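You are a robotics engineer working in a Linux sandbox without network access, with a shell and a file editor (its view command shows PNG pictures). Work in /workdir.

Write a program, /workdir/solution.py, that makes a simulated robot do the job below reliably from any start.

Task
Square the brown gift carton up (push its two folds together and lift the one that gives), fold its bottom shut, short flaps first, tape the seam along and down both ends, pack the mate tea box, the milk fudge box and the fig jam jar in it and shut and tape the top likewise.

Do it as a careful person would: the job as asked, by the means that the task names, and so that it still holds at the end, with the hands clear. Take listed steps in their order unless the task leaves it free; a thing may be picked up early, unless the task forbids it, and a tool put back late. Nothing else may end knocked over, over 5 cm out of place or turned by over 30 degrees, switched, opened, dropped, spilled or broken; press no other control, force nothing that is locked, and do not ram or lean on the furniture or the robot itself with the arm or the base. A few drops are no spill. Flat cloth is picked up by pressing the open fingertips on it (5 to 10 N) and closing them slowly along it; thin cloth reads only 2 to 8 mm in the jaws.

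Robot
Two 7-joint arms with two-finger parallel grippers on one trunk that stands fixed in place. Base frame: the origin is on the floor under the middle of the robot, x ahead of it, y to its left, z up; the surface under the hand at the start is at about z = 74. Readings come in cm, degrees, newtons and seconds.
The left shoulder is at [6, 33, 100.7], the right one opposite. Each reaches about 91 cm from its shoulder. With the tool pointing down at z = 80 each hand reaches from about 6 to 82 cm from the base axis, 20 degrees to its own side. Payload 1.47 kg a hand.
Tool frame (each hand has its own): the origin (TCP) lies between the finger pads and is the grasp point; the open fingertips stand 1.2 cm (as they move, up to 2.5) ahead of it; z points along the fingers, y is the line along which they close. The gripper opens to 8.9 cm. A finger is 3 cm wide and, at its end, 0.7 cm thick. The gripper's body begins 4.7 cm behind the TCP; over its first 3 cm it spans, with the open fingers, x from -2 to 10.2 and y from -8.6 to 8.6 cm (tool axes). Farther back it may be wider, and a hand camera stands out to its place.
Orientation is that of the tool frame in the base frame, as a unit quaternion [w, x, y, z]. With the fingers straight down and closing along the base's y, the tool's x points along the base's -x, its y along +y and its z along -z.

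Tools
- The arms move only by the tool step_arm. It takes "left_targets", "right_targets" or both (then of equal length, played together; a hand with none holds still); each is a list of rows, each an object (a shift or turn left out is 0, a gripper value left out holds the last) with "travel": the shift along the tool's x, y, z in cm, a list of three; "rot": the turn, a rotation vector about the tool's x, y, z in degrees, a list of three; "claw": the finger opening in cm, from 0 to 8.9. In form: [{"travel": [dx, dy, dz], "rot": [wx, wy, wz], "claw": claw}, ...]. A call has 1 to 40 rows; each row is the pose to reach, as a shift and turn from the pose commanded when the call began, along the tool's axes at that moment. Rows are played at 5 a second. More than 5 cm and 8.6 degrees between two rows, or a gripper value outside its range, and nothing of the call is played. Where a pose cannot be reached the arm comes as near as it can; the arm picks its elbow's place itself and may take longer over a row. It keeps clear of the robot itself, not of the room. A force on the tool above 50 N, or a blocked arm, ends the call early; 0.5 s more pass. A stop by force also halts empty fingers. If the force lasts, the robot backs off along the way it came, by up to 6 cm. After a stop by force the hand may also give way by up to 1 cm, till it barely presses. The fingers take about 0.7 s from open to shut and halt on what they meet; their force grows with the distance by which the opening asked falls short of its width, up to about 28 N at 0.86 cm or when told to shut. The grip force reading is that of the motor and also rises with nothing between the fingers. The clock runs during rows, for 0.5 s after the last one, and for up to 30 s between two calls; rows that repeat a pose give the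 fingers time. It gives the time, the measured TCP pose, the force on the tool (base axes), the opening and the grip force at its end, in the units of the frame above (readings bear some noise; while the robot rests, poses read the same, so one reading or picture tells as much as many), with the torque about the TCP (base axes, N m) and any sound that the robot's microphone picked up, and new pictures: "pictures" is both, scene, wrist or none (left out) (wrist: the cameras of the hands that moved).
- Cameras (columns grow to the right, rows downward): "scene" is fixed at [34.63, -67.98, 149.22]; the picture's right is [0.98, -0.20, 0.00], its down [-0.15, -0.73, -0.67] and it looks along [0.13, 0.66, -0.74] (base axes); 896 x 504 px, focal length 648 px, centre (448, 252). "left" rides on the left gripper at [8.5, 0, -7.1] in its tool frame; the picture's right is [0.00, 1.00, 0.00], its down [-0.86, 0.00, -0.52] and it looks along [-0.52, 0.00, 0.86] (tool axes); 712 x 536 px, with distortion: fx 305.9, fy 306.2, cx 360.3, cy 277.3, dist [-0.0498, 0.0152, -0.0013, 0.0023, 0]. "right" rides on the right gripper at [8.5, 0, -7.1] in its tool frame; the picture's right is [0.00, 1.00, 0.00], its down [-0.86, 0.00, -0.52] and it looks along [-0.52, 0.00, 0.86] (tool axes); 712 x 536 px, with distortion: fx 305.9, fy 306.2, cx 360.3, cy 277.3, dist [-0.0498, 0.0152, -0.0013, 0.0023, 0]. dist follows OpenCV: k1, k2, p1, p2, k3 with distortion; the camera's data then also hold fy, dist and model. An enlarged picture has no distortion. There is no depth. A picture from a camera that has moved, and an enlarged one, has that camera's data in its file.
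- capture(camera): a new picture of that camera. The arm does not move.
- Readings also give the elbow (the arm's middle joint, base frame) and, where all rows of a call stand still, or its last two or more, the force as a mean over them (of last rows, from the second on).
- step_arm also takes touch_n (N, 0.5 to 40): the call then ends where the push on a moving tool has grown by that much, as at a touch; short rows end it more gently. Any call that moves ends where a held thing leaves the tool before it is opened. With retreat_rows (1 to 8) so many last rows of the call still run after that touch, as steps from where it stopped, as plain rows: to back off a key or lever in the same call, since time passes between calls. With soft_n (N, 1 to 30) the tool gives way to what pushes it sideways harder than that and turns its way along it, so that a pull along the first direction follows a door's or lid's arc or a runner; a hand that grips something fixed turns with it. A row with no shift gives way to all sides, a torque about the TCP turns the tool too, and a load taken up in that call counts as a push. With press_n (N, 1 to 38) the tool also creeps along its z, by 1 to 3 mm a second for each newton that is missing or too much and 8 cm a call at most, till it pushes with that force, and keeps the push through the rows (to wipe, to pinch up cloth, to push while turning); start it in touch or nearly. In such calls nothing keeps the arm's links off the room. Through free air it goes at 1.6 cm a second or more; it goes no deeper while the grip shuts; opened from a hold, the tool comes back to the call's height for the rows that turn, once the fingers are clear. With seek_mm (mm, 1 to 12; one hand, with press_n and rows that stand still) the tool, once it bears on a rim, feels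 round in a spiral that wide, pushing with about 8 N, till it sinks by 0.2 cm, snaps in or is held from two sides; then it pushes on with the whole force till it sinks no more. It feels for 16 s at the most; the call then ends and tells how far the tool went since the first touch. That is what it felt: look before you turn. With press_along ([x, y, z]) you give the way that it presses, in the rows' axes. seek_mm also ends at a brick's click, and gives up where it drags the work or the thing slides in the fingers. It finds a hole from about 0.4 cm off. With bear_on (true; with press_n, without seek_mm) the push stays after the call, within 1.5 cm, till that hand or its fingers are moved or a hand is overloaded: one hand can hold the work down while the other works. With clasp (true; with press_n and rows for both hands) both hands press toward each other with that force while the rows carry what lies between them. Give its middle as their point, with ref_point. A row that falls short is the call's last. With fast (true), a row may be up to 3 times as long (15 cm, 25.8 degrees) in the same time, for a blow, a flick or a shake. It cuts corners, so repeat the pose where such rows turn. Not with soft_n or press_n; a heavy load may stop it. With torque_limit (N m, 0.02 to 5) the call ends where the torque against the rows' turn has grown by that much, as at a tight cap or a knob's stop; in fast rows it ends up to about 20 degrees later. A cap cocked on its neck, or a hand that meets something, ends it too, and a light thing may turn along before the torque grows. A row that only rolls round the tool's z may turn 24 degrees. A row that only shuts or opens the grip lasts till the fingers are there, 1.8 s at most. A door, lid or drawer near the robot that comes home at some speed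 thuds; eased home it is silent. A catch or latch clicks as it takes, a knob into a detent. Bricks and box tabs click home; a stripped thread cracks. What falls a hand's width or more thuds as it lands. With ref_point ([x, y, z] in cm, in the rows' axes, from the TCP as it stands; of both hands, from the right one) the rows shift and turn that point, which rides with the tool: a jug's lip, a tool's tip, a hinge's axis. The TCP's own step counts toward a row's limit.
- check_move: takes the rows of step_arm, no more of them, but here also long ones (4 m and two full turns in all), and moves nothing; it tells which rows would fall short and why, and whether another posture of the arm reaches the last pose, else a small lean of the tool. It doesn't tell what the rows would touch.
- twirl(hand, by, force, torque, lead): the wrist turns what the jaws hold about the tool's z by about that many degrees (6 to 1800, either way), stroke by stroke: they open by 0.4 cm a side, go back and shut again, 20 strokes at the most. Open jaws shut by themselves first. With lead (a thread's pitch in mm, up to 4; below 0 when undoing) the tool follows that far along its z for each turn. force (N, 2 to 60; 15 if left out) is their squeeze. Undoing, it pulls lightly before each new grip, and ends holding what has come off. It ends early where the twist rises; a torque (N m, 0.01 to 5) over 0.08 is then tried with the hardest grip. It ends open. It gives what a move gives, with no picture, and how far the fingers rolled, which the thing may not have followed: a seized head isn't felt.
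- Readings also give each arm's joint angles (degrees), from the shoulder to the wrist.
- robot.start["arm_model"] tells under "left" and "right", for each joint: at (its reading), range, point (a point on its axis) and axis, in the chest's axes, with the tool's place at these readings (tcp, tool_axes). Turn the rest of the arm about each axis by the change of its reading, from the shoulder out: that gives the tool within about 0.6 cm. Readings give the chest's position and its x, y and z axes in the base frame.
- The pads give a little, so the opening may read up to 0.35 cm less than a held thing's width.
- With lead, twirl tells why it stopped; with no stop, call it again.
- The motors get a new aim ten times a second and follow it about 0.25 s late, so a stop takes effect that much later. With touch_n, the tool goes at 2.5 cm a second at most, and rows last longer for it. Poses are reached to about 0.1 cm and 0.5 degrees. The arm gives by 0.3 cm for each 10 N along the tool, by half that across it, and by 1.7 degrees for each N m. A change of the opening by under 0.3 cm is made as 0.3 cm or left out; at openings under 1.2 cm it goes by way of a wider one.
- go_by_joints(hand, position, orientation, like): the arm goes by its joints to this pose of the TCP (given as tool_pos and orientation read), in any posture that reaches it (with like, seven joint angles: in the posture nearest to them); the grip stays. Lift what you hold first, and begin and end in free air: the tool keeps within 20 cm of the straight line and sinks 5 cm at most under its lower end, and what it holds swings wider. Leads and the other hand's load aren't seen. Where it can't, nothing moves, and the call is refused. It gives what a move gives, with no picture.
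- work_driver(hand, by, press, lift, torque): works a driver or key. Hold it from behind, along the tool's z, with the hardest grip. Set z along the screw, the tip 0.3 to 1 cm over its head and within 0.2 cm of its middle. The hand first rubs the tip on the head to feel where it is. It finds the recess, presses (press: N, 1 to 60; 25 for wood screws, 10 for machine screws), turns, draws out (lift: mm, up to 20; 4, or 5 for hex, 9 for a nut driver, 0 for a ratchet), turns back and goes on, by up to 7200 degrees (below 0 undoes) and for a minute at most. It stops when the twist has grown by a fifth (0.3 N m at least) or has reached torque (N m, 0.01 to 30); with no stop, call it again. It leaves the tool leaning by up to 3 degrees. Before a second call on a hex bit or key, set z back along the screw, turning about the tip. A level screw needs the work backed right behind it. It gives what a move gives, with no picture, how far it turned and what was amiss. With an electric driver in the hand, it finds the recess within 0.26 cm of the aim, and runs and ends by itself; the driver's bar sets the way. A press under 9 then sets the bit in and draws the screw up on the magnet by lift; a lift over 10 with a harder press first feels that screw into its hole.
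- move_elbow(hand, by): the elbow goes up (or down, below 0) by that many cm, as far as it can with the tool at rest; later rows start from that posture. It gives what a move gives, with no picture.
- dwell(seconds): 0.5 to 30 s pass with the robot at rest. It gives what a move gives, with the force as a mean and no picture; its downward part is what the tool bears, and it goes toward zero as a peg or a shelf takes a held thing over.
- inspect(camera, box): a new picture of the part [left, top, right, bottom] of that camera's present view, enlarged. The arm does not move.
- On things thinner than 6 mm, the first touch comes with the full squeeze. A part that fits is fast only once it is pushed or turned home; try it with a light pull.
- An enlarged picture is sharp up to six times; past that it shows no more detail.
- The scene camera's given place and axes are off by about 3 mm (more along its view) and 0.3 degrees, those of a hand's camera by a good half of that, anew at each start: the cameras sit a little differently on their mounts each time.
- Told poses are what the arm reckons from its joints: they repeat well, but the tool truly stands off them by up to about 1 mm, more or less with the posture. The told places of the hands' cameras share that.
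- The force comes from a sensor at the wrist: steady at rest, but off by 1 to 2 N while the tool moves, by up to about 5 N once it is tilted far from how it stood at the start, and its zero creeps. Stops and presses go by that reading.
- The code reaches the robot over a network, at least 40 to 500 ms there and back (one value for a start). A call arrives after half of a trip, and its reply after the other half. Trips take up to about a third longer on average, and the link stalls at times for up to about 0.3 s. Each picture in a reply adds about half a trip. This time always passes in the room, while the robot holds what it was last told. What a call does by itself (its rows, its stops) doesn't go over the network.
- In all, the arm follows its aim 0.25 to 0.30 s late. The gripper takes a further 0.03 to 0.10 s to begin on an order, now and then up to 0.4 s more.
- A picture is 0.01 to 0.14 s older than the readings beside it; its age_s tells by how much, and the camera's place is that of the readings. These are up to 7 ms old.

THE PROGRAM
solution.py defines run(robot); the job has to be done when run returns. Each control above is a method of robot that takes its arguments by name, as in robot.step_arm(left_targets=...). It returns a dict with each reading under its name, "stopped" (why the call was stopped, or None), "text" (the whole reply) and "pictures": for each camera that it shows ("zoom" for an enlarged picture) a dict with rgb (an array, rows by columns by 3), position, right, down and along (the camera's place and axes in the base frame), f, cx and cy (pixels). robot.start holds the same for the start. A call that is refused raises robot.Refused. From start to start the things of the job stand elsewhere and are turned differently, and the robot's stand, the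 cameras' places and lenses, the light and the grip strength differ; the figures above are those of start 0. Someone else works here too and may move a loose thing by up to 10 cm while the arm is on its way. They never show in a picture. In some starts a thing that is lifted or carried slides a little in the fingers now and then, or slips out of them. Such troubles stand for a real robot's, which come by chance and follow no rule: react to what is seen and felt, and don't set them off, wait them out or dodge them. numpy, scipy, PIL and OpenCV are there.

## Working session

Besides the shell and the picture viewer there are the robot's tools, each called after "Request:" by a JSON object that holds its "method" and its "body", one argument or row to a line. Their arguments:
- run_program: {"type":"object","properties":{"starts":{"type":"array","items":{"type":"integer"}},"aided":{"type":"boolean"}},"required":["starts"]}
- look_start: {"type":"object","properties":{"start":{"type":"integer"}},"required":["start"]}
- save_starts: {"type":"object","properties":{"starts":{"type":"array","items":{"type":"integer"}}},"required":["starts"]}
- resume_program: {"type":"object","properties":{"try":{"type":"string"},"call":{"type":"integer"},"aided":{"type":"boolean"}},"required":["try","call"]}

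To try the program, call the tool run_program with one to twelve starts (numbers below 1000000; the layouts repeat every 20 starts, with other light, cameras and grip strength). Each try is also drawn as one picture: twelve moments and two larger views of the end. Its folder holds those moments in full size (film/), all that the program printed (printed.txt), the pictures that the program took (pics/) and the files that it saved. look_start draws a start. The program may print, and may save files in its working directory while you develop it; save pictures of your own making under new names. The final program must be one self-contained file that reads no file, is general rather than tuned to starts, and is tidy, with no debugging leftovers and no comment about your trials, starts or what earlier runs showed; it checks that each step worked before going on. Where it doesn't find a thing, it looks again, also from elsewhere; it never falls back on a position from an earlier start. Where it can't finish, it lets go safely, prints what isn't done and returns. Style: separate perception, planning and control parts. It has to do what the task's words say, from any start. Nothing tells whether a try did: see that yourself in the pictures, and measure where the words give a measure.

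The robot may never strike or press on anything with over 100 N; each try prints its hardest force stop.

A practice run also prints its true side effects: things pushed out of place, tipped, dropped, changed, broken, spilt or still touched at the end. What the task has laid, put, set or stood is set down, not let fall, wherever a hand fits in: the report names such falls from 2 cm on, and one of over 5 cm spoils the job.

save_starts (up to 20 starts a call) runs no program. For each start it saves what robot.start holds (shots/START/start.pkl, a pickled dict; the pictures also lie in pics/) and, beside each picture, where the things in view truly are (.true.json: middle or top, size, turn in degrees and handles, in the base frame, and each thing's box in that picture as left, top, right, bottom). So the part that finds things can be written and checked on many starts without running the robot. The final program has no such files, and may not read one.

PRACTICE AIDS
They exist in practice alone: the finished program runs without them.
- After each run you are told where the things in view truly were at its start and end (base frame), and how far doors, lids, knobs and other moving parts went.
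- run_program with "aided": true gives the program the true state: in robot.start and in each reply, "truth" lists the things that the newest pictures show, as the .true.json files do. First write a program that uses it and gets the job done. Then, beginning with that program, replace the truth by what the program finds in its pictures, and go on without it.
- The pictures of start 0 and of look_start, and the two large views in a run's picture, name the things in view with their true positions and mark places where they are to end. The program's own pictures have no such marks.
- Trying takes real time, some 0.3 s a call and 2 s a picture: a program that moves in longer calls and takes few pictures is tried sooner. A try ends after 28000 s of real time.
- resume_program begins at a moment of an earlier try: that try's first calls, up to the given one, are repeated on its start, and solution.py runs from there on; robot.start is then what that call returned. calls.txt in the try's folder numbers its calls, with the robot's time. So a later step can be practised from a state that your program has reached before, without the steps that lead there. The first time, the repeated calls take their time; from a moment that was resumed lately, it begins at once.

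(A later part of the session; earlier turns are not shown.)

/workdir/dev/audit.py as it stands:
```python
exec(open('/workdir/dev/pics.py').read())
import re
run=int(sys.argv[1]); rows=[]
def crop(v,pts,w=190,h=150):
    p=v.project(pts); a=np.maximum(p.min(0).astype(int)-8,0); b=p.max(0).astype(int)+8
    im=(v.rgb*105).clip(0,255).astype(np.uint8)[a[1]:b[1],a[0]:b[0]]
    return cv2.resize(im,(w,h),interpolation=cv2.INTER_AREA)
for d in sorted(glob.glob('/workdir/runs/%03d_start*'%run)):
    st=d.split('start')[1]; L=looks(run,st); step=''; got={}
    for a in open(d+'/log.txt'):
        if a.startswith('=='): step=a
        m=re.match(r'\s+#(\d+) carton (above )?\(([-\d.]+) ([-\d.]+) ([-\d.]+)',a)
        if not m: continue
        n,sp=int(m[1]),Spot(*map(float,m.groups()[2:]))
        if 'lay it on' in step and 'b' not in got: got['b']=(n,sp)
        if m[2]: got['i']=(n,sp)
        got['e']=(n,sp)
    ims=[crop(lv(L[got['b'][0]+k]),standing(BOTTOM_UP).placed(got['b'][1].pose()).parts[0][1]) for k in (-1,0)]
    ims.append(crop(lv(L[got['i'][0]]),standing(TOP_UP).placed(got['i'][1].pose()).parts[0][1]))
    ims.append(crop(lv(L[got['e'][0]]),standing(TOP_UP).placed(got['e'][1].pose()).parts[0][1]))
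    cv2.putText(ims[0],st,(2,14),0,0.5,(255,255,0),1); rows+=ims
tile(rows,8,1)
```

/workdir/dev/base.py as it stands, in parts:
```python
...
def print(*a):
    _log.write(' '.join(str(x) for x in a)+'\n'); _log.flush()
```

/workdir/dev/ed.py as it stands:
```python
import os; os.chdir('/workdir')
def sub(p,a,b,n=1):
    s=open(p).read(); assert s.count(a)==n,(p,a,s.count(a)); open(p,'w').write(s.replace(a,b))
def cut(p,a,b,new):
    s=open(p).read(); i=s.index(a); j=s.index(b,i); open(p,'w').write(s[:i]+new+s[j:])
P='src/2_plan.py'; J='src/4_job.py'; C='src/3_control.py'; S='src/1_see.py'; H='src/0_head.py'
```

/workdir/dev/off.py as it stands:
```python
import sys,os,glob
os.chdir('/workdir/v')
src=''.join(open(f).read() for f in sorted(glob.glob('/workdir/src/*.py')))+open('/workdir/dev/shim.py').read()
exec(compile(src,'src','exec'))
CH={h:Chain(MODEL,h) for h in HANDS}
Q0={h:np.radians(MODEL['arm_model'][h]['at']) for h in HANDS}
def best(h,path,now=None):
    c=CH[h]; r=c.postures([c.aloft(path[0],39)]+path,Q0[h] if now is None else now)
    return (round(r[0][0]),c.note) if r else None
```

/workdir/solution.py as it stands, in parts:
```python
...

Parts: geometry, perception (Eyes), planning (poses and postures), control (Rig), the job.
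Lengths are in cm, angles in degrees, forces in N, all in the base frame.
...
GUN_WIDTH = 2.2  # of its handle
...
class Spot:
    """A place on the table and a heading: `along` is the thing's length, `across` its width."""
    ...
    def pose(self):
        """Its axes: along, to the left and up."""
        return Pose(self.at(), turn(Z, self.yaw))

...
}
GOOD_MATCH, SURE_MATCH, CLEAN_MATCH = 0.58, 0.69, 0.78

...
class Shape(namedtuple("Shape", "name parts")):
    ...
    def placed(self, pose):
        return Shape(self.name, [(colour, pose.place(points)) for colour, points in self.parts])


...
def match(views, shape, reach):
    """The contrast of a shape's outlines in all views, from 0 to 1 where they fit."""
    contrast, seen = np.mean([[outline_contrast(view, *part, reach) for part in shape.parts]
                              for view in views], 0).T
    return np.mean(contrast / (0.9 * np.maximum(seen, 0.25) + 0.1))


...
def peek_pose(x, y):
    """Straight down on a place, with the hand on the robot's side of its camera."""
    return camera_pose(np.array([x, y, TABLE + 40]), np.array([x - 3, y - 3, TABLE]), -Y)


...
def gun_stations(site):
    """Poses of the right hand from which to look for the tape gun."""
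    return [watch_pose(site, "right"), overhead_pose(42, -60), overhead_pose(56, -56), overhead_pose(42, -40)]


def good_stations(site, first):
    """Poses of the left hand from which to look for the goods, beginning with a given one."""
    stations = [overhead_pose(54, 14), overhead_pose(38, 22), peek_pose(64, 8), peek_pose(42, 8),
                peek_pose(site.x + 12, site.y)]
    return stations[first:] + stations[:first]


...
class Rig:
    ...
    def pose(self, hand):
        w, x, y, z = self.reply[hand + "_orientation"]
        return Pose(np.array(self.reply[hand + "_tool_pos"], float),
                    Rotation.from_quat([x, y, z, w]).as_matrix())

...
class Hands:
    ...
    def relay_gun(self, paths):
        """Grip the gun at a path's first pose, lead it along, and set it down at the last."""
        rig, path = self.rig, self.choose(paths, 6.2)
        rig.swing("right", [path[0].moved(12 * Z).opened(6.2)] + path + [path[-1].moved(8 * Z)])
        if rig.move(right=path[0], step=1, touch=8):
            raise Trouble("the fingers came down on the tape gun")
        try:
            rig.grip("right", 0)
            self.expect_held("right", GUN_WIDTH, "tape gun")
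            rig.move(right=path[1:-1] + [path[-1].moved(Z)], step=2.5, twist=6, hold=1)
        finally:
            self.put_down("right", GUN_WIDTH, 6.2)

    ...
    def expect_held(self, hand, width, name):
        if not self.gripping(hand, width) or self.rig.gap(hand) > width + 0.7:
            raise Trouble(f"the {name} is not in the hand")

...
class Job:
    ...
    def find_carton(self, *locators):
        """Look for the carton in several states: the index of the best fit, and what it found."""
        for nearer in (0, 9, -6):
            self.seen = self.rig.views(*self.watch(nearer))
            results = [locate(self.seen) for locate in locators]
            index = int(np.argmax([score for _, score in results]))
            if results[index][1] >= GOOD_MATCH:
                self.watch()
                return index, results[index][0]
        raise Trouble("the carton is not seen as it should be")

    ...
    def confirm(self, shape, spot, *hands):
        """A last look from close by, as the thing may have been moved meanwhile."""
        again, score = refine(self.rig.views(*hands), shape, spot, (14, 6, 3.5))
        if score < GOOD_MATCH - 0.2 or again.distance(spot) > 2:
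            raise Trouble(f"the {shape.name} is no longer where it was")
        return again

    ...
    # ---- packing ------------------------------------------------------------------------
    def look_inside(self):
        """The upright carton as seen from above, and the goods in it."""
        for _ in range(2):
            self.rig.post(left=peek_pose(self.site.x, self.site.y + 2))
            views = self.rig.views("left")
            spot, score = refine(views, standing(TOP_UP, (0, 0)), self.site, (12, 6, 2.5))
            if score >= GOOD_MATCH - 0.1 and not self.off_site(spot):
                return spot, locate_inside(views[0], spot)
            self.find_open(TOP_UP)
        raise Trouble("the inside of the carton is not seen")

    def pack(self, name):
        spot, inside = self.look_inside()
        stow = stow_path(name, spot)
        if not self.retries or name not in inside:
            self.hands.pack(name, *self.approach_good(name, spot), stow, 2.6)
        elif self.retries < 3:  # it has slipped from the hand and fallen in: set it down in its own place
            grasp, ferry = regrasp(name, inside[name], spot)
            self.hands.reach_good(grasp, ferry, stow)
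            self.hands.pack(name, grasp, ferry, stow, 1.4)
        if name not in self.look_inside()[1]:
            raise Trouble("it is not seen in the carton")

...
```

```bash
cd /workdir && python3 - <<'EOF'
exec(open('/workdir/dev/ed.py').read())
sub(S,'GOOD_MATCH, SURE_MATCH, CLEAN_MATCH = 0.58, 0.69, 0.78','FAINT_MATCH, FAIR_MATCH, GOOD_MATCH, SURE_MATCH, CLEAN_MATCH = 0.38, 0.5, 0.58, 0.69, 0.78')
sub(J,'        for nearer in (0, 9, -6):\n','        for nearer, enough in ((0, GOOD_MATCH), (9, GOOD_MATCH), (-6, GOOD_MATCH), (0, FAIR_MATCH)):\n')
sub(J,'if results[index][1] >= GOOD_MATCH:','if results[index][1] >= enough:')
sub(J,'score < GOOD_MATCH - 0.2 or','score < FAINT_MATCH or')
sub(J,'score >= GOOD_MATCH - 0.1 and','score >= FAIR_MATCH and')
sub(J,'def look_inside(self):','def look_inside(self, left=2):')
sub(J,'peek_pose(self.site.x, self.site.y + 2)','peek_pose(self.site.x, self.site.y + left)')
sub(J,'        if name not in self.look_inside()[1]:\n','        if not any(name in self.look_inside(left)[1] for left in (2, -2, 6)):\n')
EOF
cat > dev/t.py <<'EOF'
exec(open('/workdir/dev/off.py').read())
for site in (Spot(38,-21,90),Spot(46,-21,90),Spot(49.5,-19,90),Spot(48,-15,90)):
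    print(site,[(best('left',[peek_pose(site.x,site.y+k)]) or [None])[0] for k in (2,-2,6)],[(best('left',[p]) or [None])[0] for p in good_stations(site,0)],[(best('right',[p]) or [None])[0] for p in gun_stations(site)])
EOF
python3 dev/t.py; python3 mkfinal.py; sed -n '/^class Job/,$p' solution.py; grep -n -i "trace\|#D\|debug\|open(\|start [0-9]\|run [0-9]\|trial\|truth" solution.py
```

```text
(38.00 -21.00 90.0) [-6, -7, -6] [-18, -5, -5, -4, -7] [-10, -10, -24, -13]
(46.00 -21.00 90.0) [-6, -7, -5] [-18, -5, -5, -4, -13] [-10, -10, -24, -13]
(49.50 -19.00 90.0) [-6, -7, -5] [-18, -5, -5, -4, -15] [-13, -10, -24, -13]
(48.00 -15.00 90.0) [-5, -6, -5] [-18, -5, -5, -4, -7] [-18, -10, -24, -13]
unused ['_', '__init__']
undefined []
1770 lines; longest 110 over 110: 0
class Job:
    def __init__(self, robot):
        self.rig = Rig(robot)
        self.hands = Hands(self.rig)
        self.table_edge = None
        self.gun_home = None
        self.seen = []  # the views in which a thing was last found
        self.retries = 0  # of the present step

    @property
    def site(self):
        return self.hands.site

    def steps(self):
        def seal(end, top):
            return [(f"shut the {end} and tape one half", self.shut_and_tape, top),
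                    ("see the tape gun back in its place", self.find_gun),
                    (f"turn it round and tape the {end}'s other half", self.tape_other_half, top),
                    ("see the tape gun back in its place", self.find_gun)]

        return ([("square the carton up", self.square_up), ("stand it bottom up", self.stand_up)]
                + seal("bottom", BOTTOM_UP)
                + [("lay it on its side", self.lay_down), ("set it upright", self.set_upright)]
                + [("pack the " + name, self.pack, name) for name in GOODS]
                + seal("top", TOP_UP))

    def run(self):
        steps = self.steps()
        while steps and self.attempt(*steps[0]):
            steps.pop(0)
        try:
            self.hands.let_seam_go(BOTTOM_UP)
            self.watch()
        except (Trouble, self.rig.robot.Refused) as trouble:
            print("The hands could not be parked:", trouble)
        print("Not done: " + "; ".join(step[0] for step in steps) if steps else "The job is done.")

    def attempt(self, title, step, *arguments):
        """Run a step till it ends without trouble, five times at most."""
        for retries in range(5):
            self.retries = retries
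            try:
                step(*arguments)
                return True
            except (Trouble, self.rig.robot.Refused) as trouble:
                print(f"Trying to {title}: {trouble}")
                self.hands.withdraw(*HANDS[self.hands.holding_seam:])
        return False

    # ---- looking ----------------------------------------------------------------------
    def watch(self, nearer=0):
        """Park the free hands where they see the carton; tells which they are."""
        free = HANDS[self.hands.holding_seam:]
        self.rig.post(**{hand: watch_pose(self.site, hand, nearer) for hand in free})
        return free

    def find_carton(self, *locators):
        """Look for the carton in several states: the index of the best fit, and what it found."""
        for nearer, enough in ((0, GOOD_MATCH), (9, GOOD_MATCH), (-6, GOOD_MATCH), (0, FAIR_MATCH)):
            self.seen = self.rig.views(*self.watch(nearer))
            results = [locate(self.seen) for locate in locators]
            index = int(np.argmax([score for _, score in results]))
            if results[index][1] >= enough:
                self.watch()
                return index, results[index][0]
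        raise Trouble("the carton is not seen as it should be")

    def as_tube(self, angle):
        return lambda views: locate_tube(views, self.site, angle)

    def as_open(self, top):
        return lambda views: locate_open(views, self.site, top)

    def as_shape(self, shape):
        def locate(views):
            spot, score = locate_carton(views, shape, self.site)
            return seam_left(spot), score
        return locate

    def find(self, shapes, hand, yaws, allowed, stations, sure):
        """Look for a thing from one station after the other: which of its shapes shows, and where."""
        best = GOOD_MATCH, None, None, None
        for station in stations:
            self.rig.post(**{hand: station})
            views = self.rig.views(hand)
            for key, shape in shapes.items():
                spot, score = search(views, shape, yaws, allowed)
                best = max(best, (score, key, spot, views), key=lambda one: one[0])
                if score > sure:
                    self.seen = views
                    return key, spot
        _, key, spot, self.seen = best
        if not key:
            raise Trouble(f"the {shape.name} is not found")
        return key, spot

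    def confirm(self, shape, spot, *hands):
        """A last look from close by, as the thing may have been moved meanwhile."""
        again, score = refine(self.rig.views(*hands), shape, spot, (14, 6, 3.5))
        if score < FAINT_MATCH or again.distance(spot) > 2:
            raise Trouble(f"the {shape.name} is no longer where it was")
        return again

    def off_site(self, spot):
        return spot.distance(self.site) > 2.5 or abs(spot.yaw - self.site.yaw) > 6

    def find_open(self, top):
        """The carton with its flaps up, brought back to the site if it has left it."""
        _, spot = self.find_carton(self.as_open(top))
        if self.off_site(spot):
            self.hands.carry([side_clasp(spot, top), side_clasp(self.site, top)])
            _, spot = self.find_carton(self.as_open(top))
        return spot

    # ---- squaring up and turning over ---------------------------------------------------
    def square_up(self):
        states = [self.as_tube(angle) for angle in ((2, 40, 88) if self.retries else (2,))]
        _, (spot, angle) = self.find_carton(*states)
        if self.table_edge is None:
            room = free_room(self.seen, spot)
            self.hands.site, self.table_edge = choose_site(*room), room[0]
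        if angle < 78:
            angle = angle if angle > 8 else 2
            self.hands.reach_folds(spot, angle)
            if self.retries < 3:
                self.confirm(tube(angle), spot, *HANDS)
            self.hands.square_up(spot, angle, 22 + 3 * self.retries)
            _, (spot, angle) = self.find_carton(self.as_tube(88), self.as_tube(2))
        if not 78 <= angle < 102:
            raise Trouble("it has not stayed square")

    def stand_up(self):
        states = self.as_tube(88), self.as_open(BOTTOM_UP)
        stands, found = self.find_carton(*states)
        if not stands and self.off_site(found[0]):
            places = tube_middle(*found, 15), self.site
            self.hands.carry([top_clasp(place, 2 * LYING, place.yaw, LONG) for place in places])
            stands, found = self.find_carton(*states)
        if not stands:
            self.hands.roll(STAND_UP, tube_middle(*found, 11))
            if not self.find_carton(*states)[0]:
                raise Trouble("it does not stand")

    def quarter_roll(self, roll, before, after):
        states = self.as_shape(before), self.as_shape(after)
        rolled, spot = self.find_carton(*states)
        if not rolled:
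            self.hands.roll(roll, spot)
            if not self.find_carton(*states)[0]:
                raise Trouble("it has not gone over")

    def lay_down(self):
        self.quarter_roll(LAY_DOWN, standing(BOTTOM_UP), ON_ITS_SIDE)

    def set_upright(self):
        self.quarter_roll(SET_UPRIGHT, ON_ITS_SIDE, standing(TOP_UP, (0, 0)))

    # ---- sealing an end -----------------------------------------------------------------
    def shut_and_tape(self, top):
        if not self.hands.holding_seam:
            spot = self.find_open(top)
            if self.hands.covered_end != top:
                self.hands.fold_short_flaps(spot, top)
            self.hands.fold_long_flaps(spot, top)
        self.tape(top)

    def tape_other_half(self, top):
        if not self.hands.holding_seam:
            self.hands.hold_seam(self.turn_round(top), top)
        self.tape(top)

    def tape(self, top):
        """With the left hand on the seam: tape its right half, unless that is taped."""
        spot, taped = self.look_at_tape(top)
        if not taped:
            home = self.find_gun()
            self.hands.reach_gun(home, spot, top)
            self.hands.tape_half(self.confirm(gun_shape("flat"), home, "right"), spot, top)
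            if not self.look_at_tape(top)[1]:
                raise Trouble("the tape has gaps")
        self.hands.let_seam_go(top)

    def look_at_tape(self, top):
        """The shut carton, and whether its right half is taped. Glare may hide tape from one place."""
        _, spot = self.find_carton(self.as_shape(standing(top)))
        cover = tape_cover(self.seen, spot, top)[:10]
        if cover[:3].all() and not cover.all():
            cover |= tape_cover(self.rig.views(*self.watch(9)), spot, top)[:10]
        return spot, cover.all()

    def find_gun(self):
        """The gun lying flat. If it has slipped from the hand, it is first set right and laid home."""
        shapes, hands = {rest: gun_shape(rest) for rest in GUN_RESTS}, self.hands
        allowed, stations = on_table(-90, -15), gun_stations(self.site)
        for _ in range(8):
            rest, spot = self.find(shapes, "right", range(0, 360, 10), allowed, stations, SURE_MATCH)
            if not hands.gun_taken and (self.gun_home is None or spot.distance(self.gun_home) > 3.5):
                self.gun_home = spot  # as first seen, or where someone else has put it
            bench = gun_bench(self.gun_home, self.site)
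            goal = bench if rest == "upside down" else self.gun_home
            if rest not in ("flat", "upside down"):
                hands.topple_gun(spot, rest)
            elif spot.distance(goal) > 2.8 or abs((spot.yaw - goal.yaw + 180) % 360 - 180) > 15:
                hands.relay_gun(gun_shifts(spot, rest, goal, bench))
            elif rest != "flat":
                hands.relay_gun([gun_righting(spot)])
            else:
                hands.gun_taken = False
                return Spot(spot.x, spot.y, (spot.yaw + 180) % 360 - 180)
        raise Trouble("the tape gun does not come to lie flat")

    def turn_round(self, top):
        """Turn the carton till the taped half of its seam lies on the left."""
        for _ in range(6):
            _, spot = self.find_carton(self.as_shape(standing(top)))
            seam = tape_cover(self.seen, spot, top)[3:]
            if not seam.any():
                raise Trouble("no tape is seen on the seam")
            by = self.site.yaw - spot.yaw + 180 * (seam[:4].sum() > seam[-4:].sum())
            if abs(by) < 90 and not self.off_site(spot):
                return spot
            self.hands.carry(swivel_stroke(spot, self.site, top, by))
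        raise Trouble("it has not come round")

    # ---- packing ------------------------------------------------------------------------
    def look_inside(self, left=2):
        """The upright carton as seen from above, and the goods in it."""
        for _ in range(2):
            self.rig.post(left=peek_pose(self.site.x, self.site.y + left))
            views = self.rig.views("left")
            spot, score = refine(views, standing(TOP_UP, (0, 0)), self.site, (12, 6, 2.5))
            if score >= FAIR_MATCH and not self.off_site(spot):
                return spot, locate_inside(views[0], spot)
            self.find_open(TOP_UP)
        raise Trouble("the inside of the carton is not seen")

    def pack(self, name):
        spot, inside = self.look_inside()
        stow = stow_path(name, spot)
        if not self.retries or name not in inside:
            self.hands.pack(name, *self.approach_good(name, spot), stow, 2.6)
        elif self.retries < 3:  # it has slipped from the hand and fallen in: set it down in its own place
            grasp, ferry = regrasp(name, inside[name], spot)
            self.hands.reach_good(grasp, ferry, stow)
            self.hands.pack(name, grasp, ferry, stow, 1.4)
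        if not any(name in self.look_inside(left)[1] for left in (2, -2, 6)):
            raise Trouble("it is not seen in the carton")

    def approach_good(self, name, spot):
        """Find a good on the table and bring the left hand over it: its grasp and its way on."""
        chain, beside = self.rig.chains["left"], beside_carton(spot, self.table_edge)
        stations = good_stations(self.site, self.retries)
        _, good = self.find({name: LOOKS[name]}, "left", headings(name), beside, stations, CLEAN_MATCH)
        obstacles = [(spot, LONG, SHORT, TOP_UP + FLAP)]
        for other in list(GOODS)[list(GOODS).index(name) + 1:]:
            place, score = search(self.seen, LOOKS[other], headings(other), beside)
            if score >= GOOD_MATCH:
                obstacles.append((place, *GOODS[other]))
        plans = plan_pick(chain, self.rig.joints("left"), name, good, spot, obstacles)
        if not plans:
            raise Trouble("it is out of reach")
        offset, turning = plans[self.retries // 2 % len(plans)]

        def way(good):
            heading = good.yaw + offset
            return good_grasp(name, good, heading), good_ferry(chain, name, good, heading, spot, turning)

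        self.hands.reach_good(*way(good), stow_path(name, spot))
        close = self.confirm(LOOKS[name], good, "left")
        return way(Spot(close.x, close.y, good.yaw) if name == "jam jar" else close)


def run(robot):
    Job(robot).run()
337:    trials = []
349:                trials += [Spot(*Spot(x, y, yaw).at(-middle[0], middle[1])[:2], yaw) for yaw in yaws]
350:    trials = sorted(filter(allowed, trials), key=lambda spot: -match(views, shape.placed(spot.pose()), reach))
351:    unlike = trials[:3]
352:    for spot in trials:
413:def locate_open(views, expected, top):
1567:    def as_open(self, top):
1568:        return lambda views: locate_open(views, self.site, top)
1603:    def find_open(self, top):
1605:        _, spot = self.find_carton(self.as_open(top))
1608:            _, spot = self.find_carton(self.as_open(top))
1629:        states = self.as_tube(88), self.as_open(BOTTOM_UP)
1657:            spot = self.find_open(top)
1730:            self.find_open(TOP_UP)
```

```bash
cd /workdir && python3 - <<'EOF'
exec(open('/workdir/dev/ed.py').read())
sub(H,'Parts: geometry, perception (Eyes), planning (poses and postures), control (Rig), the job.','''Parts: geometry; perception (outlines of known shapes fitted to the hand cameras' pictures);
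planning (postures and poses); control (Rig); the job (Hands for single acts, Job for the steps).''')
s=open(S).read(); open(S,'w').write(s.replace('trials','guesses').replace('''    guesses = sorted(filter(allowed, guesses), key=lambda spot: -match(views, shape.placed(spot.pose()), reach))''','''    guesses = sorted(filter(allowed, guesses),
                     key=lambda spot: -match(views, shape.placed(spot.pose()), reach))'''))
sub(J,'''            self.expect_held("right", GUN_WIDTH, "tape gun")
''','''            self.expect_held("right", GUN_WIDTH, "tape gun")
            self.gun_taken = True
''')
EOF
python3 mkfinal.py && python3 -c "import solution" && rm -rf __pycache__ && md5sum solution.py && cp solution.py dev/final_048.py && rm -rf dev/src_048 && cp -r src dev/src_048
```

```text
unused ['_', '__init__']
undefined []
1773 lines; longest 110 over 110: 0
f588b90df7987c1e15bc7af213b21099  solution.py
```

Request:
{"method": "run_program", "body": {
  "starts": [61,62,64,65,68,69,70,71,72,73,74,75]
}}

```text
start 61: the program ran to its end; ended at 1573 s after 873 calls; force stops 0; side effects: none; picture: runs/048_start61/film.png
truly, at the start (base frame, cm): brown gift carton middle [54.4, -16.8, 74.2], turned -72.0 degrees; mate tea box middle [60.3, 11.2, 76.0], turned 132.0 degrees; brown gift carton inside top [50.1, -18.2, 82.8], turned -72.0 degrees; milk fudge box middle [46.7, 13.6, 75.5], turned -18.0 degrees; fig jam jar middle [70.1, -3.4, 77.0], turned -109.0 degrees; brown gift carton left bottom flap middle [44.7, -16.2, 74.9], turned to 0.0 degrees (shut 90.0, open 0.0); brown gift carton front bottom flap middle [45.4, -19.7, 74.2], turned to 0.0 degrees (shut 90.0, open 0.0); brown gift carton left wall middle [53.3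, -13.4, 74.9], turned to 2.0 degrees (shut 90.0, open 0.0); brown gift carton back bottom flap middle [50.6, -35.8, 75.2], turned to 0.0 degrees (shut 90.0, open 0.0); brown gift carton right bottom flap middle [52.1, -39.1, 74.5], turned to -0.0 degrees (shut 90.0, open 0.0); brown gift carton back wall middle [59.6, -33.0, 75.2], turned to 178.0 degrees (shut 90.0, open 0.0); brown gift carton left top flap middle [61.9, -10.7, 74.9], turned to 0.0 degrees (shut 90.0, open 0.0); brown gift carton front top flap middle [63.3, -13.9, 74.2], turned to 0.0 degrees (shut 90.0, open 0.0); brown gift carton right wall middle [60.6, -36.3, 74.5], turned to 2.0 degrees (shut 90.0, open 0.0); brown gift carton back top flap middle [68.5, -30.1, 75.2], turned to 0.0 degrees (shut 90.0, open 0.0); brown gift carton right top flap middle [69.2, -33.6, 74.5], turned to -0.0 degrees (shut 90.0, open 0.0)
truly, at the end (base frame, cm): brown gift carton middle [58.2, -19.2, 79.2], turned -91.0 degrees; brown gift carton right top flap middle [49.2, -27.1, 83.9], turned to 90.0 degrees (shut 90.0, open 0.0); brown gift carton left top flap middle [49.8, -11.4, 83.9], turned to 90.0 degrees (shut 90.0, open 0.0); brown gift carton right wall middle [49.2, -31.4, 79.2], turned to 88.3 degrees (shut 90.0, open 0.0); brown gift carton left wall middle [49.7, -7.1, 79.2], turned to 88.3 degrees (shut 90.0, open 0.0); brown gift carton back top flap middle [45.1, -19.4, 84.3], turned to 90.3 degrees (shut 90.0, open 0.0); brown gift carton front top flap middle [53.9, -19.1, 84.3], turned to 90.3 degrees (shut 90.0, open 0.0)
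truly, parts that move: brown gift carton left bottom flap turns from 90 (shut) to 0 (open) degrees: 0 at the start, 0 to 118.5 on the way, 89.7 at the end; brown gift carton front bottom flap turns from 90 (shut) to 0 (open) degrees: 0 at the start, 0 to 90.3 on the way, 90 at the end; brown gift carton left wall turns from 90 (shut) to 0 (open) degrees: 2 at the start, 2 to 132.1 on the way, 88.3 at the end; brown gift carton back bottom flap turns from 90 (shut) to 0 (open) degrees: 0 at the start, -0.2 to 90.3 on the way, 90 at the end; brown gift carton right bottom flap turns from 90 (shut) to 0 (open) degrees: -0 at the start, -0 to 117.4 on the way, 89.7 at the end; brown gift carton back wall turns from 90 (shut) to 0 (open) degrees: 178 at the start, 47.9 to 178 on the way, 91.7 at the end; brown gift carton left top flap turns from 90 (shut) to 0 (open) degrees: 0 at the start, 0 to 117.1 on the way, 90 at the end; brown gift carton front top flap turns from 90 (shut) to 0 (open) degrees: 0 at the start, -1.1 to 90.3 on the way, 90.3 at the end
Trying to pack the fudge box: the fingers came down on the fudge box
The job is done.

start 62: the program ran to its end; ended at 1574 s after 875 calls; force stops 0; side effects: none; picture: runs/048_start62/film.png
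truly, at the start (base frame, cm): brown gift carton middle [38.1, -10.9, 74.2], turned -78.0 degrees; mate tea box middle [42.3, 16.2, 76.0], turned -124.0 degrees; brown gift carton inside top [33.8, -11.8, 82.8], turned -78.0 degrees; milk fudge box middle [53.6, 19.9, 75.5], turned -122.0 degrees; fig jam jar middle [54.3, 3.1, 77.0], turned -73.0 degrees; brown gift carton back wall middle [41.7, -27.5, 75.2], turned to 178.0 degrees (shut 90.0, open 0.0); brown gift carton back top flap middle [50.9, -25.5, 75.2], turned to 0.0 degrees (shut 90.0, open 0.0); brown gift carton left wall middle [37.4, -7.4, 74.9], turned to 2.0 degrees (shut 90.0, open 0.0); brown gift carton front top flap middle [47.3, -8.9, 74.2], turned to 0.0 degrees (shut 90.0, open 0.0); brown gift carton right wall middle [42.4, -30.9, 74.5], turned to 2.0 degrees (shut 90.0, open 0.0); brown gift carton left top flap middle [46.2, -5.5, 74.9], turned to 0.0 degrees (shut 90.0, open 0.0); brown gift carton back bottom flap middle [32.5, -29.4, 75.2], turned to 0.0 degrees (shut 90.0, open 0.0); brown gift carton right top flap middle [51.2, -29.0, 74.5], turned to -0.0 degrees (shut 90.0, open 0.0); brown gift carton front bottom flap middle [29.0, -12.8, 74.2], turned to 0.0 degrees (shut 90.0, open 0.0); brown gift carton left bottom flap middle [28.6, -9.3, 74.9], turned to 0.0 degrees (shut 90.0, open 0.0); brown gift carton right bottom flap middle [33.6, -32.8, 74.5], turned to -0.0 degrees (shut 90.0, open 0.0)
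truly, at the end (base frame, cm): brown gift carton middle [54.6, -18.4, 79.2], turned -91.0 degrees; brown gift carton left top flap middle [46.1, -10.6, 83.9], turned to 90.0 degrees (shut 90.0, open 0.0); brown gift carton right top flap middle [45.7, -26.4, 83.9], turned to 90.0 degrees (shut 90.0, open 0.0); brown gift carton left wall middle [46.0, -6.3, 79.2], turned to 88.8 degrees (shut 90.0, open 0.0); brown gift carton right wall middle [45.7, -30.7, 79.2], turned to 88.8 degrees (shut 90.0, open 0.0); brown gift carton back top flap middle [41.5, -18.6, 84.3], turned to 90.3 degrees (shut 90.0, open 0.0); red tape gun middle [43.1, -58.7, 76.9], turned 13.0 degrees; brown gift carton front top flap middle [50.2, -18.4, 84.3], turned to 90.3 degrees (shut 90.0, open 0.0)
truly, parts that move: brown gift carton back wall turns from 90 (shut) to 0 (open) degrees: 178 at the start, 48 to 178 on the way, 91.2 at the end; brown gift carton back top flap turns from 90 (shut) to 0 (open) degrees: 0 at the start, 0 to 90.3 on the way, 90.3 at the end; brown gift carton left wall turns from 90 (shut) to 0 (open) degrees: 2 at the start, 2 to 132 on the way, 88.8 at the end; brown gift carton front top flap turns from 90 (shut) to 0 (open) degrees: 0 at the start, -2 to 90.3 on the way, 90.3 at the end; brown gift carton right wall turns from 90 (shut) to 0 (open) degrees: 2 at the start, 2 to 132 on the way, 88.8 at the end; brown gift carton left top flap turns from 90 (shut) to 0 (open) degrees: 0 at the start, 0 to 116.4 on the way, 90 at the end; brown gift carton back bottom flap turns from 90 (shut) to 0 (open) degrees: 0 at the start, -0.2 to 90.3 on the way, 90 at the end; brown gift carton right top flap turns from 90 (shut) to 0 (open) degrees: -0 at the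 start, -0 to 114.7 on the way, 90 at the end
Trying to turn it round and tape the bottom's other half: a move was stopped: stopped in row 3 (left hand): the held thing left the tool; the commanded pose is now the measured one
The job is done.

start 64: the program ran to its end; ended at 1606 s after 850 calls; force stops 0; side effects: none; picture: runs/048_start64/film.png
truly, at the start (base frame, cm): brown gift carton middle [39.3, -16.2, 74.2], turned -60.0 degrees; mate tea box middle [32.4, 7.2, 76.0], turned 96.0 degrees; brown gift carton inside top [35.4, -18.4, 82.8], turned -60.0 degrees; milk fudge box middle [62.1, 5.2, 75.5], turned -92.0 degrees; fig jam jar middle [55.0, 21.2, 77.0], turned -141.0 degrees; brown gift carton left top flap middle [45.3, -8.6, 74.9], turned to 0.0 degrees (shut 90.0, open 0.0); brown gift carton back wall middle [47.8, -30.9, 75.2], turned to 178.0 degrees (shut 90.0, open 0.0); brown gift carton back bottom flap middle [39.7, -35.6, 75.2], turned to 0.0 degrees (shut 90.0, open 0.0); brown gift carton back top flap middle [55.9, -26.1, 75.2], turned to 0.0 degrees (shut 90.0, open 0.0); brown gift carton front top flap middle [47.4, -11.5, 74.2], turned to 0.0 degrees (shut 90.0, open 0.0); brown gift carton right bottom flap middle [41.8, -38.4, 74.5], turned to -0.0 degrees (shut 90.0, open 0.0); brown gift carton left wall middle [37.5, -13.1, 74.9], turned to 2.0 degrees (shut 90.0, open 0.0); brown gift carton front bottom flap middle [31.1, -20.9, 74.2], turned to 0.0 degrees (shut 90.0, open 0.0); brown gift carton left bottom flap middle [29.7, -17.7, 74.9], turned to 0.0 degrees (shut 90.0, open 0.0); leaflet middle [75.9, -24.5, 87.3], turned -76.0 degrees
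truly, at the end (base frame, cm): brown gift carton middle [55.0, -21.0, 79.2], turned -91.0 degrees; brown gift carton right top flap middle [46.0, -28.8, 83.9], turned to 90.0 degrees (shut 90.0, open 0.0); brown gift carton left top flap middle [46.6, -13.1, 83.9], turned to 90.0 degrees (shut 90.0, open 0.0); brown gift carton right wall middle [46.0, -33.2, 79.2], turned to 88.4 degrees (shut 90.0, open 0.0); brown gift carton left wall middle [46.5, -8.8, 79.2], turned to 88.4 degrees (shut 90.0, open 0.0); brown gift carton back top flap middle [41.9, -21.1, 84.3], turned to 90.3 degrees (shut 90.0, open 0.0); red tape gun middle [47.6, -59.3, 76.9], turned 11.0 degrees; brown gift carton front top flap middle [50.6, -20.9, 84.3], turned to 90.3 degrees (shut 90.0, open 0.0)
truly, parts that move: brown gift carton left top flap turns from 90 (shut) to 0 (open) degrees: 0 at the start, 0 to 117.3 on the way, 90 at the end; brown gift carton back wall turns from 90 (shut) to 0 (open) degrees: 178 at the start, 47.3 to 178 on the way, 91.6 at the end; brown gift carton back bottom flap turns from 90 (shut) to 0 (open) degrees: 0 at the start, -0.6 to 90.3 on the way, 90 at the end; brown gift carton back top flap turns from 90 (shut) to 0 (open) degrees: 0 at the start, -0.7 to 90.3 on the way, 90.3 at the end; brown gift carton front top flap turns from 90 (shut) to 0 (open) degrees: 0 at the start, -1 to 90.3 on the way, 90.3 at the end; brown gift carton right bottom flap turns from 90 (shut) to 0 (open) degrees: -0 at the start, -0 to 117.1 on the way, 89.7 at the end; brown gift carton left wall turns from 90 (shut) to 0 (open) degrees: 2 at the start, 2 to 132.7 on the way, 88.4 at the end; brown gift carton front bottom flap turns from 90 (shut) to 0 (open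) degrees: 0 at the start, 0 to 90.3 on the way, 90 at the end
The job is done.

start 65: the program ran to its end; ended at 1472 s after 838 calls; force stops 0; side effects: none; picture: runs/048_start65/film.png
truly, at the start (base frame, cm): brown gift carton middle [53.6, -15.7, 74.2], turned -88.0 degrees; mate tea box middle [49.5, 15.6, 76.0], turned 128.0 degrees; brown gift carton inside top [49.2, -15.9, 82.8], turned -88.0 degrees; milk fudge box middle [63.8, 7.6, 75.5], turned -148.0 degrees; fig jam jar middle [33.6, 8.4, 77.0], turned 157.0 degrees; brown gift carton front bottom flap middle [44.3, -16.1, 74.2], turned to 0.0 degrees (shut 90.0, open 0.0); brown gift carton left bottom flap middle [44.5, -12.5, 74.9], turned to 0.0 degrees (shut 90.0, open 0.0); brown gift carton back bottom flap middle [44.9, -33.0, 75.2], turned to 0.0 degrees (shut 90.0, open 0.0); brown gift carton left wall middle [53.5, -12.2, 74.9], turned to 2.0 degrees (shut 90.0, open 0.0); brown gift carton right bottom flap middle [45.4, -36.5, 74.5], turned to -0.0 degrees (shut 90.0, open 0.0); brown gift carton back wall middle [54.3, -32.7, 75.2], turned to 178.0 degrees (shut 90.0, open 0.0); brown gift carton right wall middle [54.4, -36.2, 74.5], turned to 2.0 degrees (shut 90.0, open 0.0); brown gift carton left top flap middle [62.5, -11.9, 74.9], turned to 0.0 degrees (shut 90.0, open 0.0); brown gift carton front top flap middle [63.0, -15.4, 74.2], turned to 0.0 degrees (shut 90.0, open 0.0); brown gift carton back top flap middle [63.6, -32.3, 75.2], turned to 0.0 degrees (shut 90.0, open 0.0); brown gift carton right top flap middle [63.4, -35.9, 74.5], turned to -0.0 degrees (shut 90.0, open 0.0)
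truly, at the end (base frame, cm): brown gift carton middle [54.7, -20.9, 79.2], turned -92.0 degrees; brown gift carton right top flap middle [45.7, -28.8, 83.9], turned to 90.0 degrees (shut 90.0, open 0.0); brown gift carton left top flap middle [46.4, -13.1, 83.9], turned to 90.0 degrees (shut 90.0, open 0.0); brown gift carton right wall middle [45.7, -33.1, 79.2], turned to 87.8 degrees (shut 90.0, open 0.0); brown gift carton left wall middle [46.4, -8.8, 79.2], turned to 87.8 degrees (shut 90.0, open 0.0); brown gift carton back top flap middle [41.7, -21.1, 84.3], turned to 90.3 degrees (shut 90.0, open 0.0); brown gift carton front top flap middle [50.4, -20.8, 84.3], turned to 90.3 degrees (shut 90.0, open 0.0); red tape gun middle [53.6, -59.6, 76.9], turned 12.0 degrees
truly, parts that move: brown gift carton front bottom flap turns from 90 (shut) to 0 (open) degrees: 0 at the start, 0 to 90.3 on the way, 90 at the end; brown gift carton left bottom flap turns from 90 (shut) to 0 (open) degrees: 0 at the start, 0 to 114.6 on the way, 89.7 at the end; brown gift carton back bottom flap turns from 90 (shut) to 0 (open) degrees: 0 at the start, -0.4 to 90.3 on the way, 90 at the end; brown gift carton left wall turns from 90 (shut) to 0 (open) degrees: 2 at the start, 2 to 132.1 on the way, 87.8 at the end; brown gift carton right bottom flap turns from 90 (shut) to 0 (open) degrees: -0 at the start, -0 to 117.7 on the way, 89.7 at the end; brown gift carton back wall turns from 90 (shut) to 0 (open) degrees: 178 at the start, 47.9 to 178 on the way, 92.2 at the end; brown gift carton right wall turns from 90 (shut) to 0 (open) degrees: 2 at the start, 2 to 132.1 on the way, 87.8 at the end; brown gift carton left top flap turns from 90 (shut) to 0 (open) degrees: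 0 at the start, 0 to 116.2 on the way, 90 at the end
The job is done.

start 68: the program ran to its end; ended at 1471 s after 845 calls; force stops 0; side effects: none; picture: runs/048_start68/film.png
truly, at the start (base frame, cm): brown gift carton middle [49.8, -18.4, 74.2], turned -98.0 degrees; mate tea box middle [51.0, 11.0, 76.0], turned 18.0 degrees; brown gift carton inside top [45.3, -17.7, 82.8], turned -98.0 degrees; milk fudge box middle [65.5, 2.7, 75.5], turned 150.0 degrees; fig jam jar middle [32.8, 7.4, 77.0], turned 49.0 degrees; brown gift carton back bottom flap middle [38.1, -33.9, 75.2], turned to 0.0 degrees (shut 90.0, open 0.0); brown gift carton front bottom flap middle [40.5, -17.1, 74.2], turned to 0.0 degrees (shut 90.0, open 0.0); brown gift carton left bottom flap middle [41.3, -13.6, 74.9], turned to 0.0 degrees (shut 90.0, open 0.0); brown gift carton back wall middle [47.4, -35.2, 75.2], turned to 178.0 degrees (shut 90.0, open 0.0); brown gift carton left wall middle [50.3, -14.9, 74.9], turned to 2.0 degrees (shut 90.0, open 0.0); brown gift carton back top flap middle [56.7, -36.5, 75.2], turned to 0.0 degrees (shut 90.0, open 0.0); brown gift carton front top flap middle [59.1, -19.7, 74.2], turned to 0.0 degrees (shut 90.0, open 0.0); brown gift carton left top flap middle [59.2, -16.2, 74.9], turned to 0.0 degrees (shut 90.0, open 0.0)
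truly, at the end (base frame, cm): brown gift carton middle [54.6, -20.4, 79.2], turned -92.0 degrees; brown gift carton right top flap middle [45.5, -28.3, 83.9], turned to 90.0 degrees (shut 90.0, open 0.0); brown gift carton left top flap middle [46.3, -12.6, 83.9], turned to 90.0 degrees (shut 90.0, open 0.0); brown gift carton right wall middle [45.5, -32.7, 79.2], turned to 87.8 degrees (shut 90.0, open 0.0); brown gift carton left wall middle [46.3, -8.3, 79.2], turned to 87.8 degrees (shut 90.0, open 0.0); brown gift carton back top flap middle [41.5, -20.7, 84.3], turned to 90.3 degrees (shut 90.0, open 0.0); brown gift carton front top flap middle [50.2, -20.3, 84.3], turned to 90.3 degrees (shut 90.0, open 0.0); red tape gun middle [53.1, -58.1, 76.9], turned 14.0 degrees
truly, parts that move: brown gift carton back bottom flap turns from 90 (shut) to 0 (open) degrees: 0 at the start, -0.2 to 90.3 on the way, 90 at the end; brown gift carton front bottom flap turns from 90 (shut) to 0 (open) degrees: 0 at the start, 0 to 90.3 on the way, 90 at the end; brown gift carton left bottom flap turns from 90 (shut) to 0 (open) degrees: 0 at the start, 0 to 118.4 on the way, 89.7 at the end; brown gift carton back wall turns from 90 (shut) to 0 (open) degrees: 178 at the start, 48.2 to 178 on the way, 92.2 at the end; brown gift carton left wall turns from 90 (shut) to 0 (open) degrees: 2 at the start, 2 to 131.8 on the way, 87.8 at the end; brown gift carton back top flap turns from 90 (shut) to 0 (open) degrees: 0 at the start, 0 to 90.3 on the way, 90.3 at the end; brown gift carton front top flap turns from 90 (shut) to 0 (open) degrees: 0 at the start, -1.5 to 90.3 on the way, 90.3 at the end; brown gift carton left top flap turns from 90 (shut) to 0 (open) degrees: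 0 at the start, 0 to 117.7 on the way, 90 at the end
The job is done.

start 69: the program ran to its end; ended at 1483 s after 833 calls; force stops 0; side effects: none; picture: runs/048_start69/film.png
truly, at the start (base frame, cm): brown gift carton middle [44.2, -11.7, 74.2], turned -89.0 degrees; mate tea box middle [45.6, 13.9, 76.0], turned -87.0 degrees; brown gift carton inside top [39.7, -11.8, 82.8], turned -89.0 degrees; milk fudge box middle [63.5, 12.4, 75.5], turned 152.0 degrees; fig jam jar middle [25.4, 14.3, 77.0], turned 69.0 degrees; brown gift carton back bottom flap middle [35.2, -28.9, 75.2], turned to 0.0 degrees (shut 90.0, open 0.0); brown gift carton back wall middle [44.6, -28.6, 75.2], turned to 178.0 degrees (shut 90.0, open 0.0); brown gift carton right bottom flap middle [35.7, -32.4, 74.5], turned to -0.0 degrees (shut 90.0, open 0.0); brown gift carton right wall middle [44.7, -32.2, 74.5], turned to 2.0 degrees (shut 90.0, open 0.0); brown gift carton left wall middle [44.1, -8.2, 74.9], turned to 2.0 degrees (shut 90.0, open 0.0); brown gift carton back top flap middle [54.0, -28.4, 75.2], turned to 0.0 degrees (shut 90.0, open 0.0); brown gift carton front bottom flap middle [34.8, -11.9, 74.2], turned to 0.0 degrees (shut 90.0, open 0.0); brown gift carton left bottom flap middle [35.1, -8.4, 74.9], turned to 0.0 degrees (shut 90.0, open 0.0); brown gift carton left top flap middle [53.1, -8.0, 74.9], turned to 0.0 degrees (shut 90.0, open 0.0); brown gift carton right top flap middle [53.7, -32.0, 74.5], turned to -0.0 degrees (shut 90.0, open 0.0); brown gift carton front top flap middle [53.6, -11.5, 74.2], turned to 0.0 degrees (shut 90.0, open 0.0)
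truly, at the end (base frame, cm): brown gift carton middle [51.2, -16.6, 79.2], turned -91.0 degrees; brown gift carton right top flap middle [42.2, -24.6, 83.9], turned to 90.0 degrees (shut 90.0, open 0.0); brown gift carton left top flap middle [42.9, -8.9, 83.9], turned to 90.0 degrees (shut 90.0, open 0.0); brown gift carton right wall middle [42.2, -28.9, 79.2], turned to 87.9 degrees (shut 90.0, open 0.0); brown gift carton left wall middle [42.8, -4.5, 79.2], turned to 87.9 degrees (shut 90.0, open 0.0); brown gift carton back top flap middle [38.2, -16.9, 84.3], turned to 90.3 degrees (shut 90.0, open 0.0); red tape gun middle [43.9, -53.3, 76.9], turned 11.0 degrees; brown gift carton front top flap middle [46.9, -16.5, 84.3], turned to 90.3 degrees (shut 90.0, open 0.0)
truly, parts that move: brown gift carton back bottom flap turns from 90 (shut) to 0 (open) degrees: 0 at the start, -0.2 to 90.3 on the way, 90 at the end; brown gift carton back wall turns from 90 (shut) to 0 (open) degrees: 178 at the start, 48.1 to 178 on the way, 92.1 at the end; brown gift carton right bottom flap turns from 90 (shut) to 0 (open) degrees: -0 at the start, -0 to 120.5 on the way, 89.7 at the end; brown gift carton right wall turns from 90 (shut) to 0 (open) degrees: 2 at the start, 2 to 131.9 on the way, 87.9 at the end; brown gift carton left wall turns from 90 (shut) to 0 (open) degrees: 2 at the start, 2 to 131.9 on the way, 87.9 at the end; brown gift carton back top flap turns from 90 (shut) to 0 (open) degrees: 0 at the start, -0.5 to 90.3 on the way, 90.3 at the end; brown gift carton front bottom flap turns from 90 (shut) to 0 (open) degrees: 0 at the start, 0 to 90.3 on the way, 90 at the end; brown gift carton left bottom flap turns from 90 (shut) to 0 (open) degrees: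 0 at the start, 0 to 114.4 on the way, 89.7 at the end
The job is done.

start 70: the program ran to its end; ended at 1512 s after 833 calls; force stops 0; side effects: none; picture: runs/048_start70/film.png
truly, at the start (base frame, cm): brown gift carton middle [33.4, -11.5, 74.2], turned -92.0 degrees; mate tea box middle [37.0, 13.2, 76.0], turned 146.0 degrees; brown gift carton inside top [28.9, -11.4, 82.8], turned -92.0 degrees; milk fudge box middle [50.6, 14.7, 75.5], turned 85.0 degrees; fig jam jar middle [25.1, 9.2, 77.0], turned -97.0 degrees; brown gift carton back top flap middle [42.0, -28.9, 75.2], turned to 0.0 degrees (shut 90.0, open 0.0); brown gift carton front top flap middle [42.7, -11.9, 74.2], turned to 0.0 degrees (shut 90.0, open 0.0); brown gift carton left top flap middle [42.5, -8.4, 74.9], turned to 0.0 degrees (shut 90.0, open 0.0); brown gift carton back wall middle [32.7, -28.5, 75.2], turned to 178.0 degrees (shut 90.0, open 0.0); brown gift carton right top flap middle [41.5, -32.4, 74.5], turned to -0.0 degrees (shut 90.0, open 0.0); brown gift carton left wall middle [33.5, -8.0, 74.9], turned to 2.0 degrees (shut 90.0, open 0.0); leaflet middle [66.1, -16.9, 87.3], turned -84.0 degrees; brown gift carton right wall middle [32.5, -32.0, 74.5], turned to 2.0 degrees (shut 90.0, open 0.0); brown gift carton back bottom flap middle [23.3, -28.1, 75.2], turned to 0.0 degrees (shut 90.0, open 0.0); brown gift carton front bottom flap middle [24.0, -11.2, 74.2], turned to 0.0 degrees (shut 90.0, open 0.0); brown gift carton left bottom flap middle [24.5, -7.7, 74.9], turned to 0.0 degrees (shut 90.0, open 0.0)
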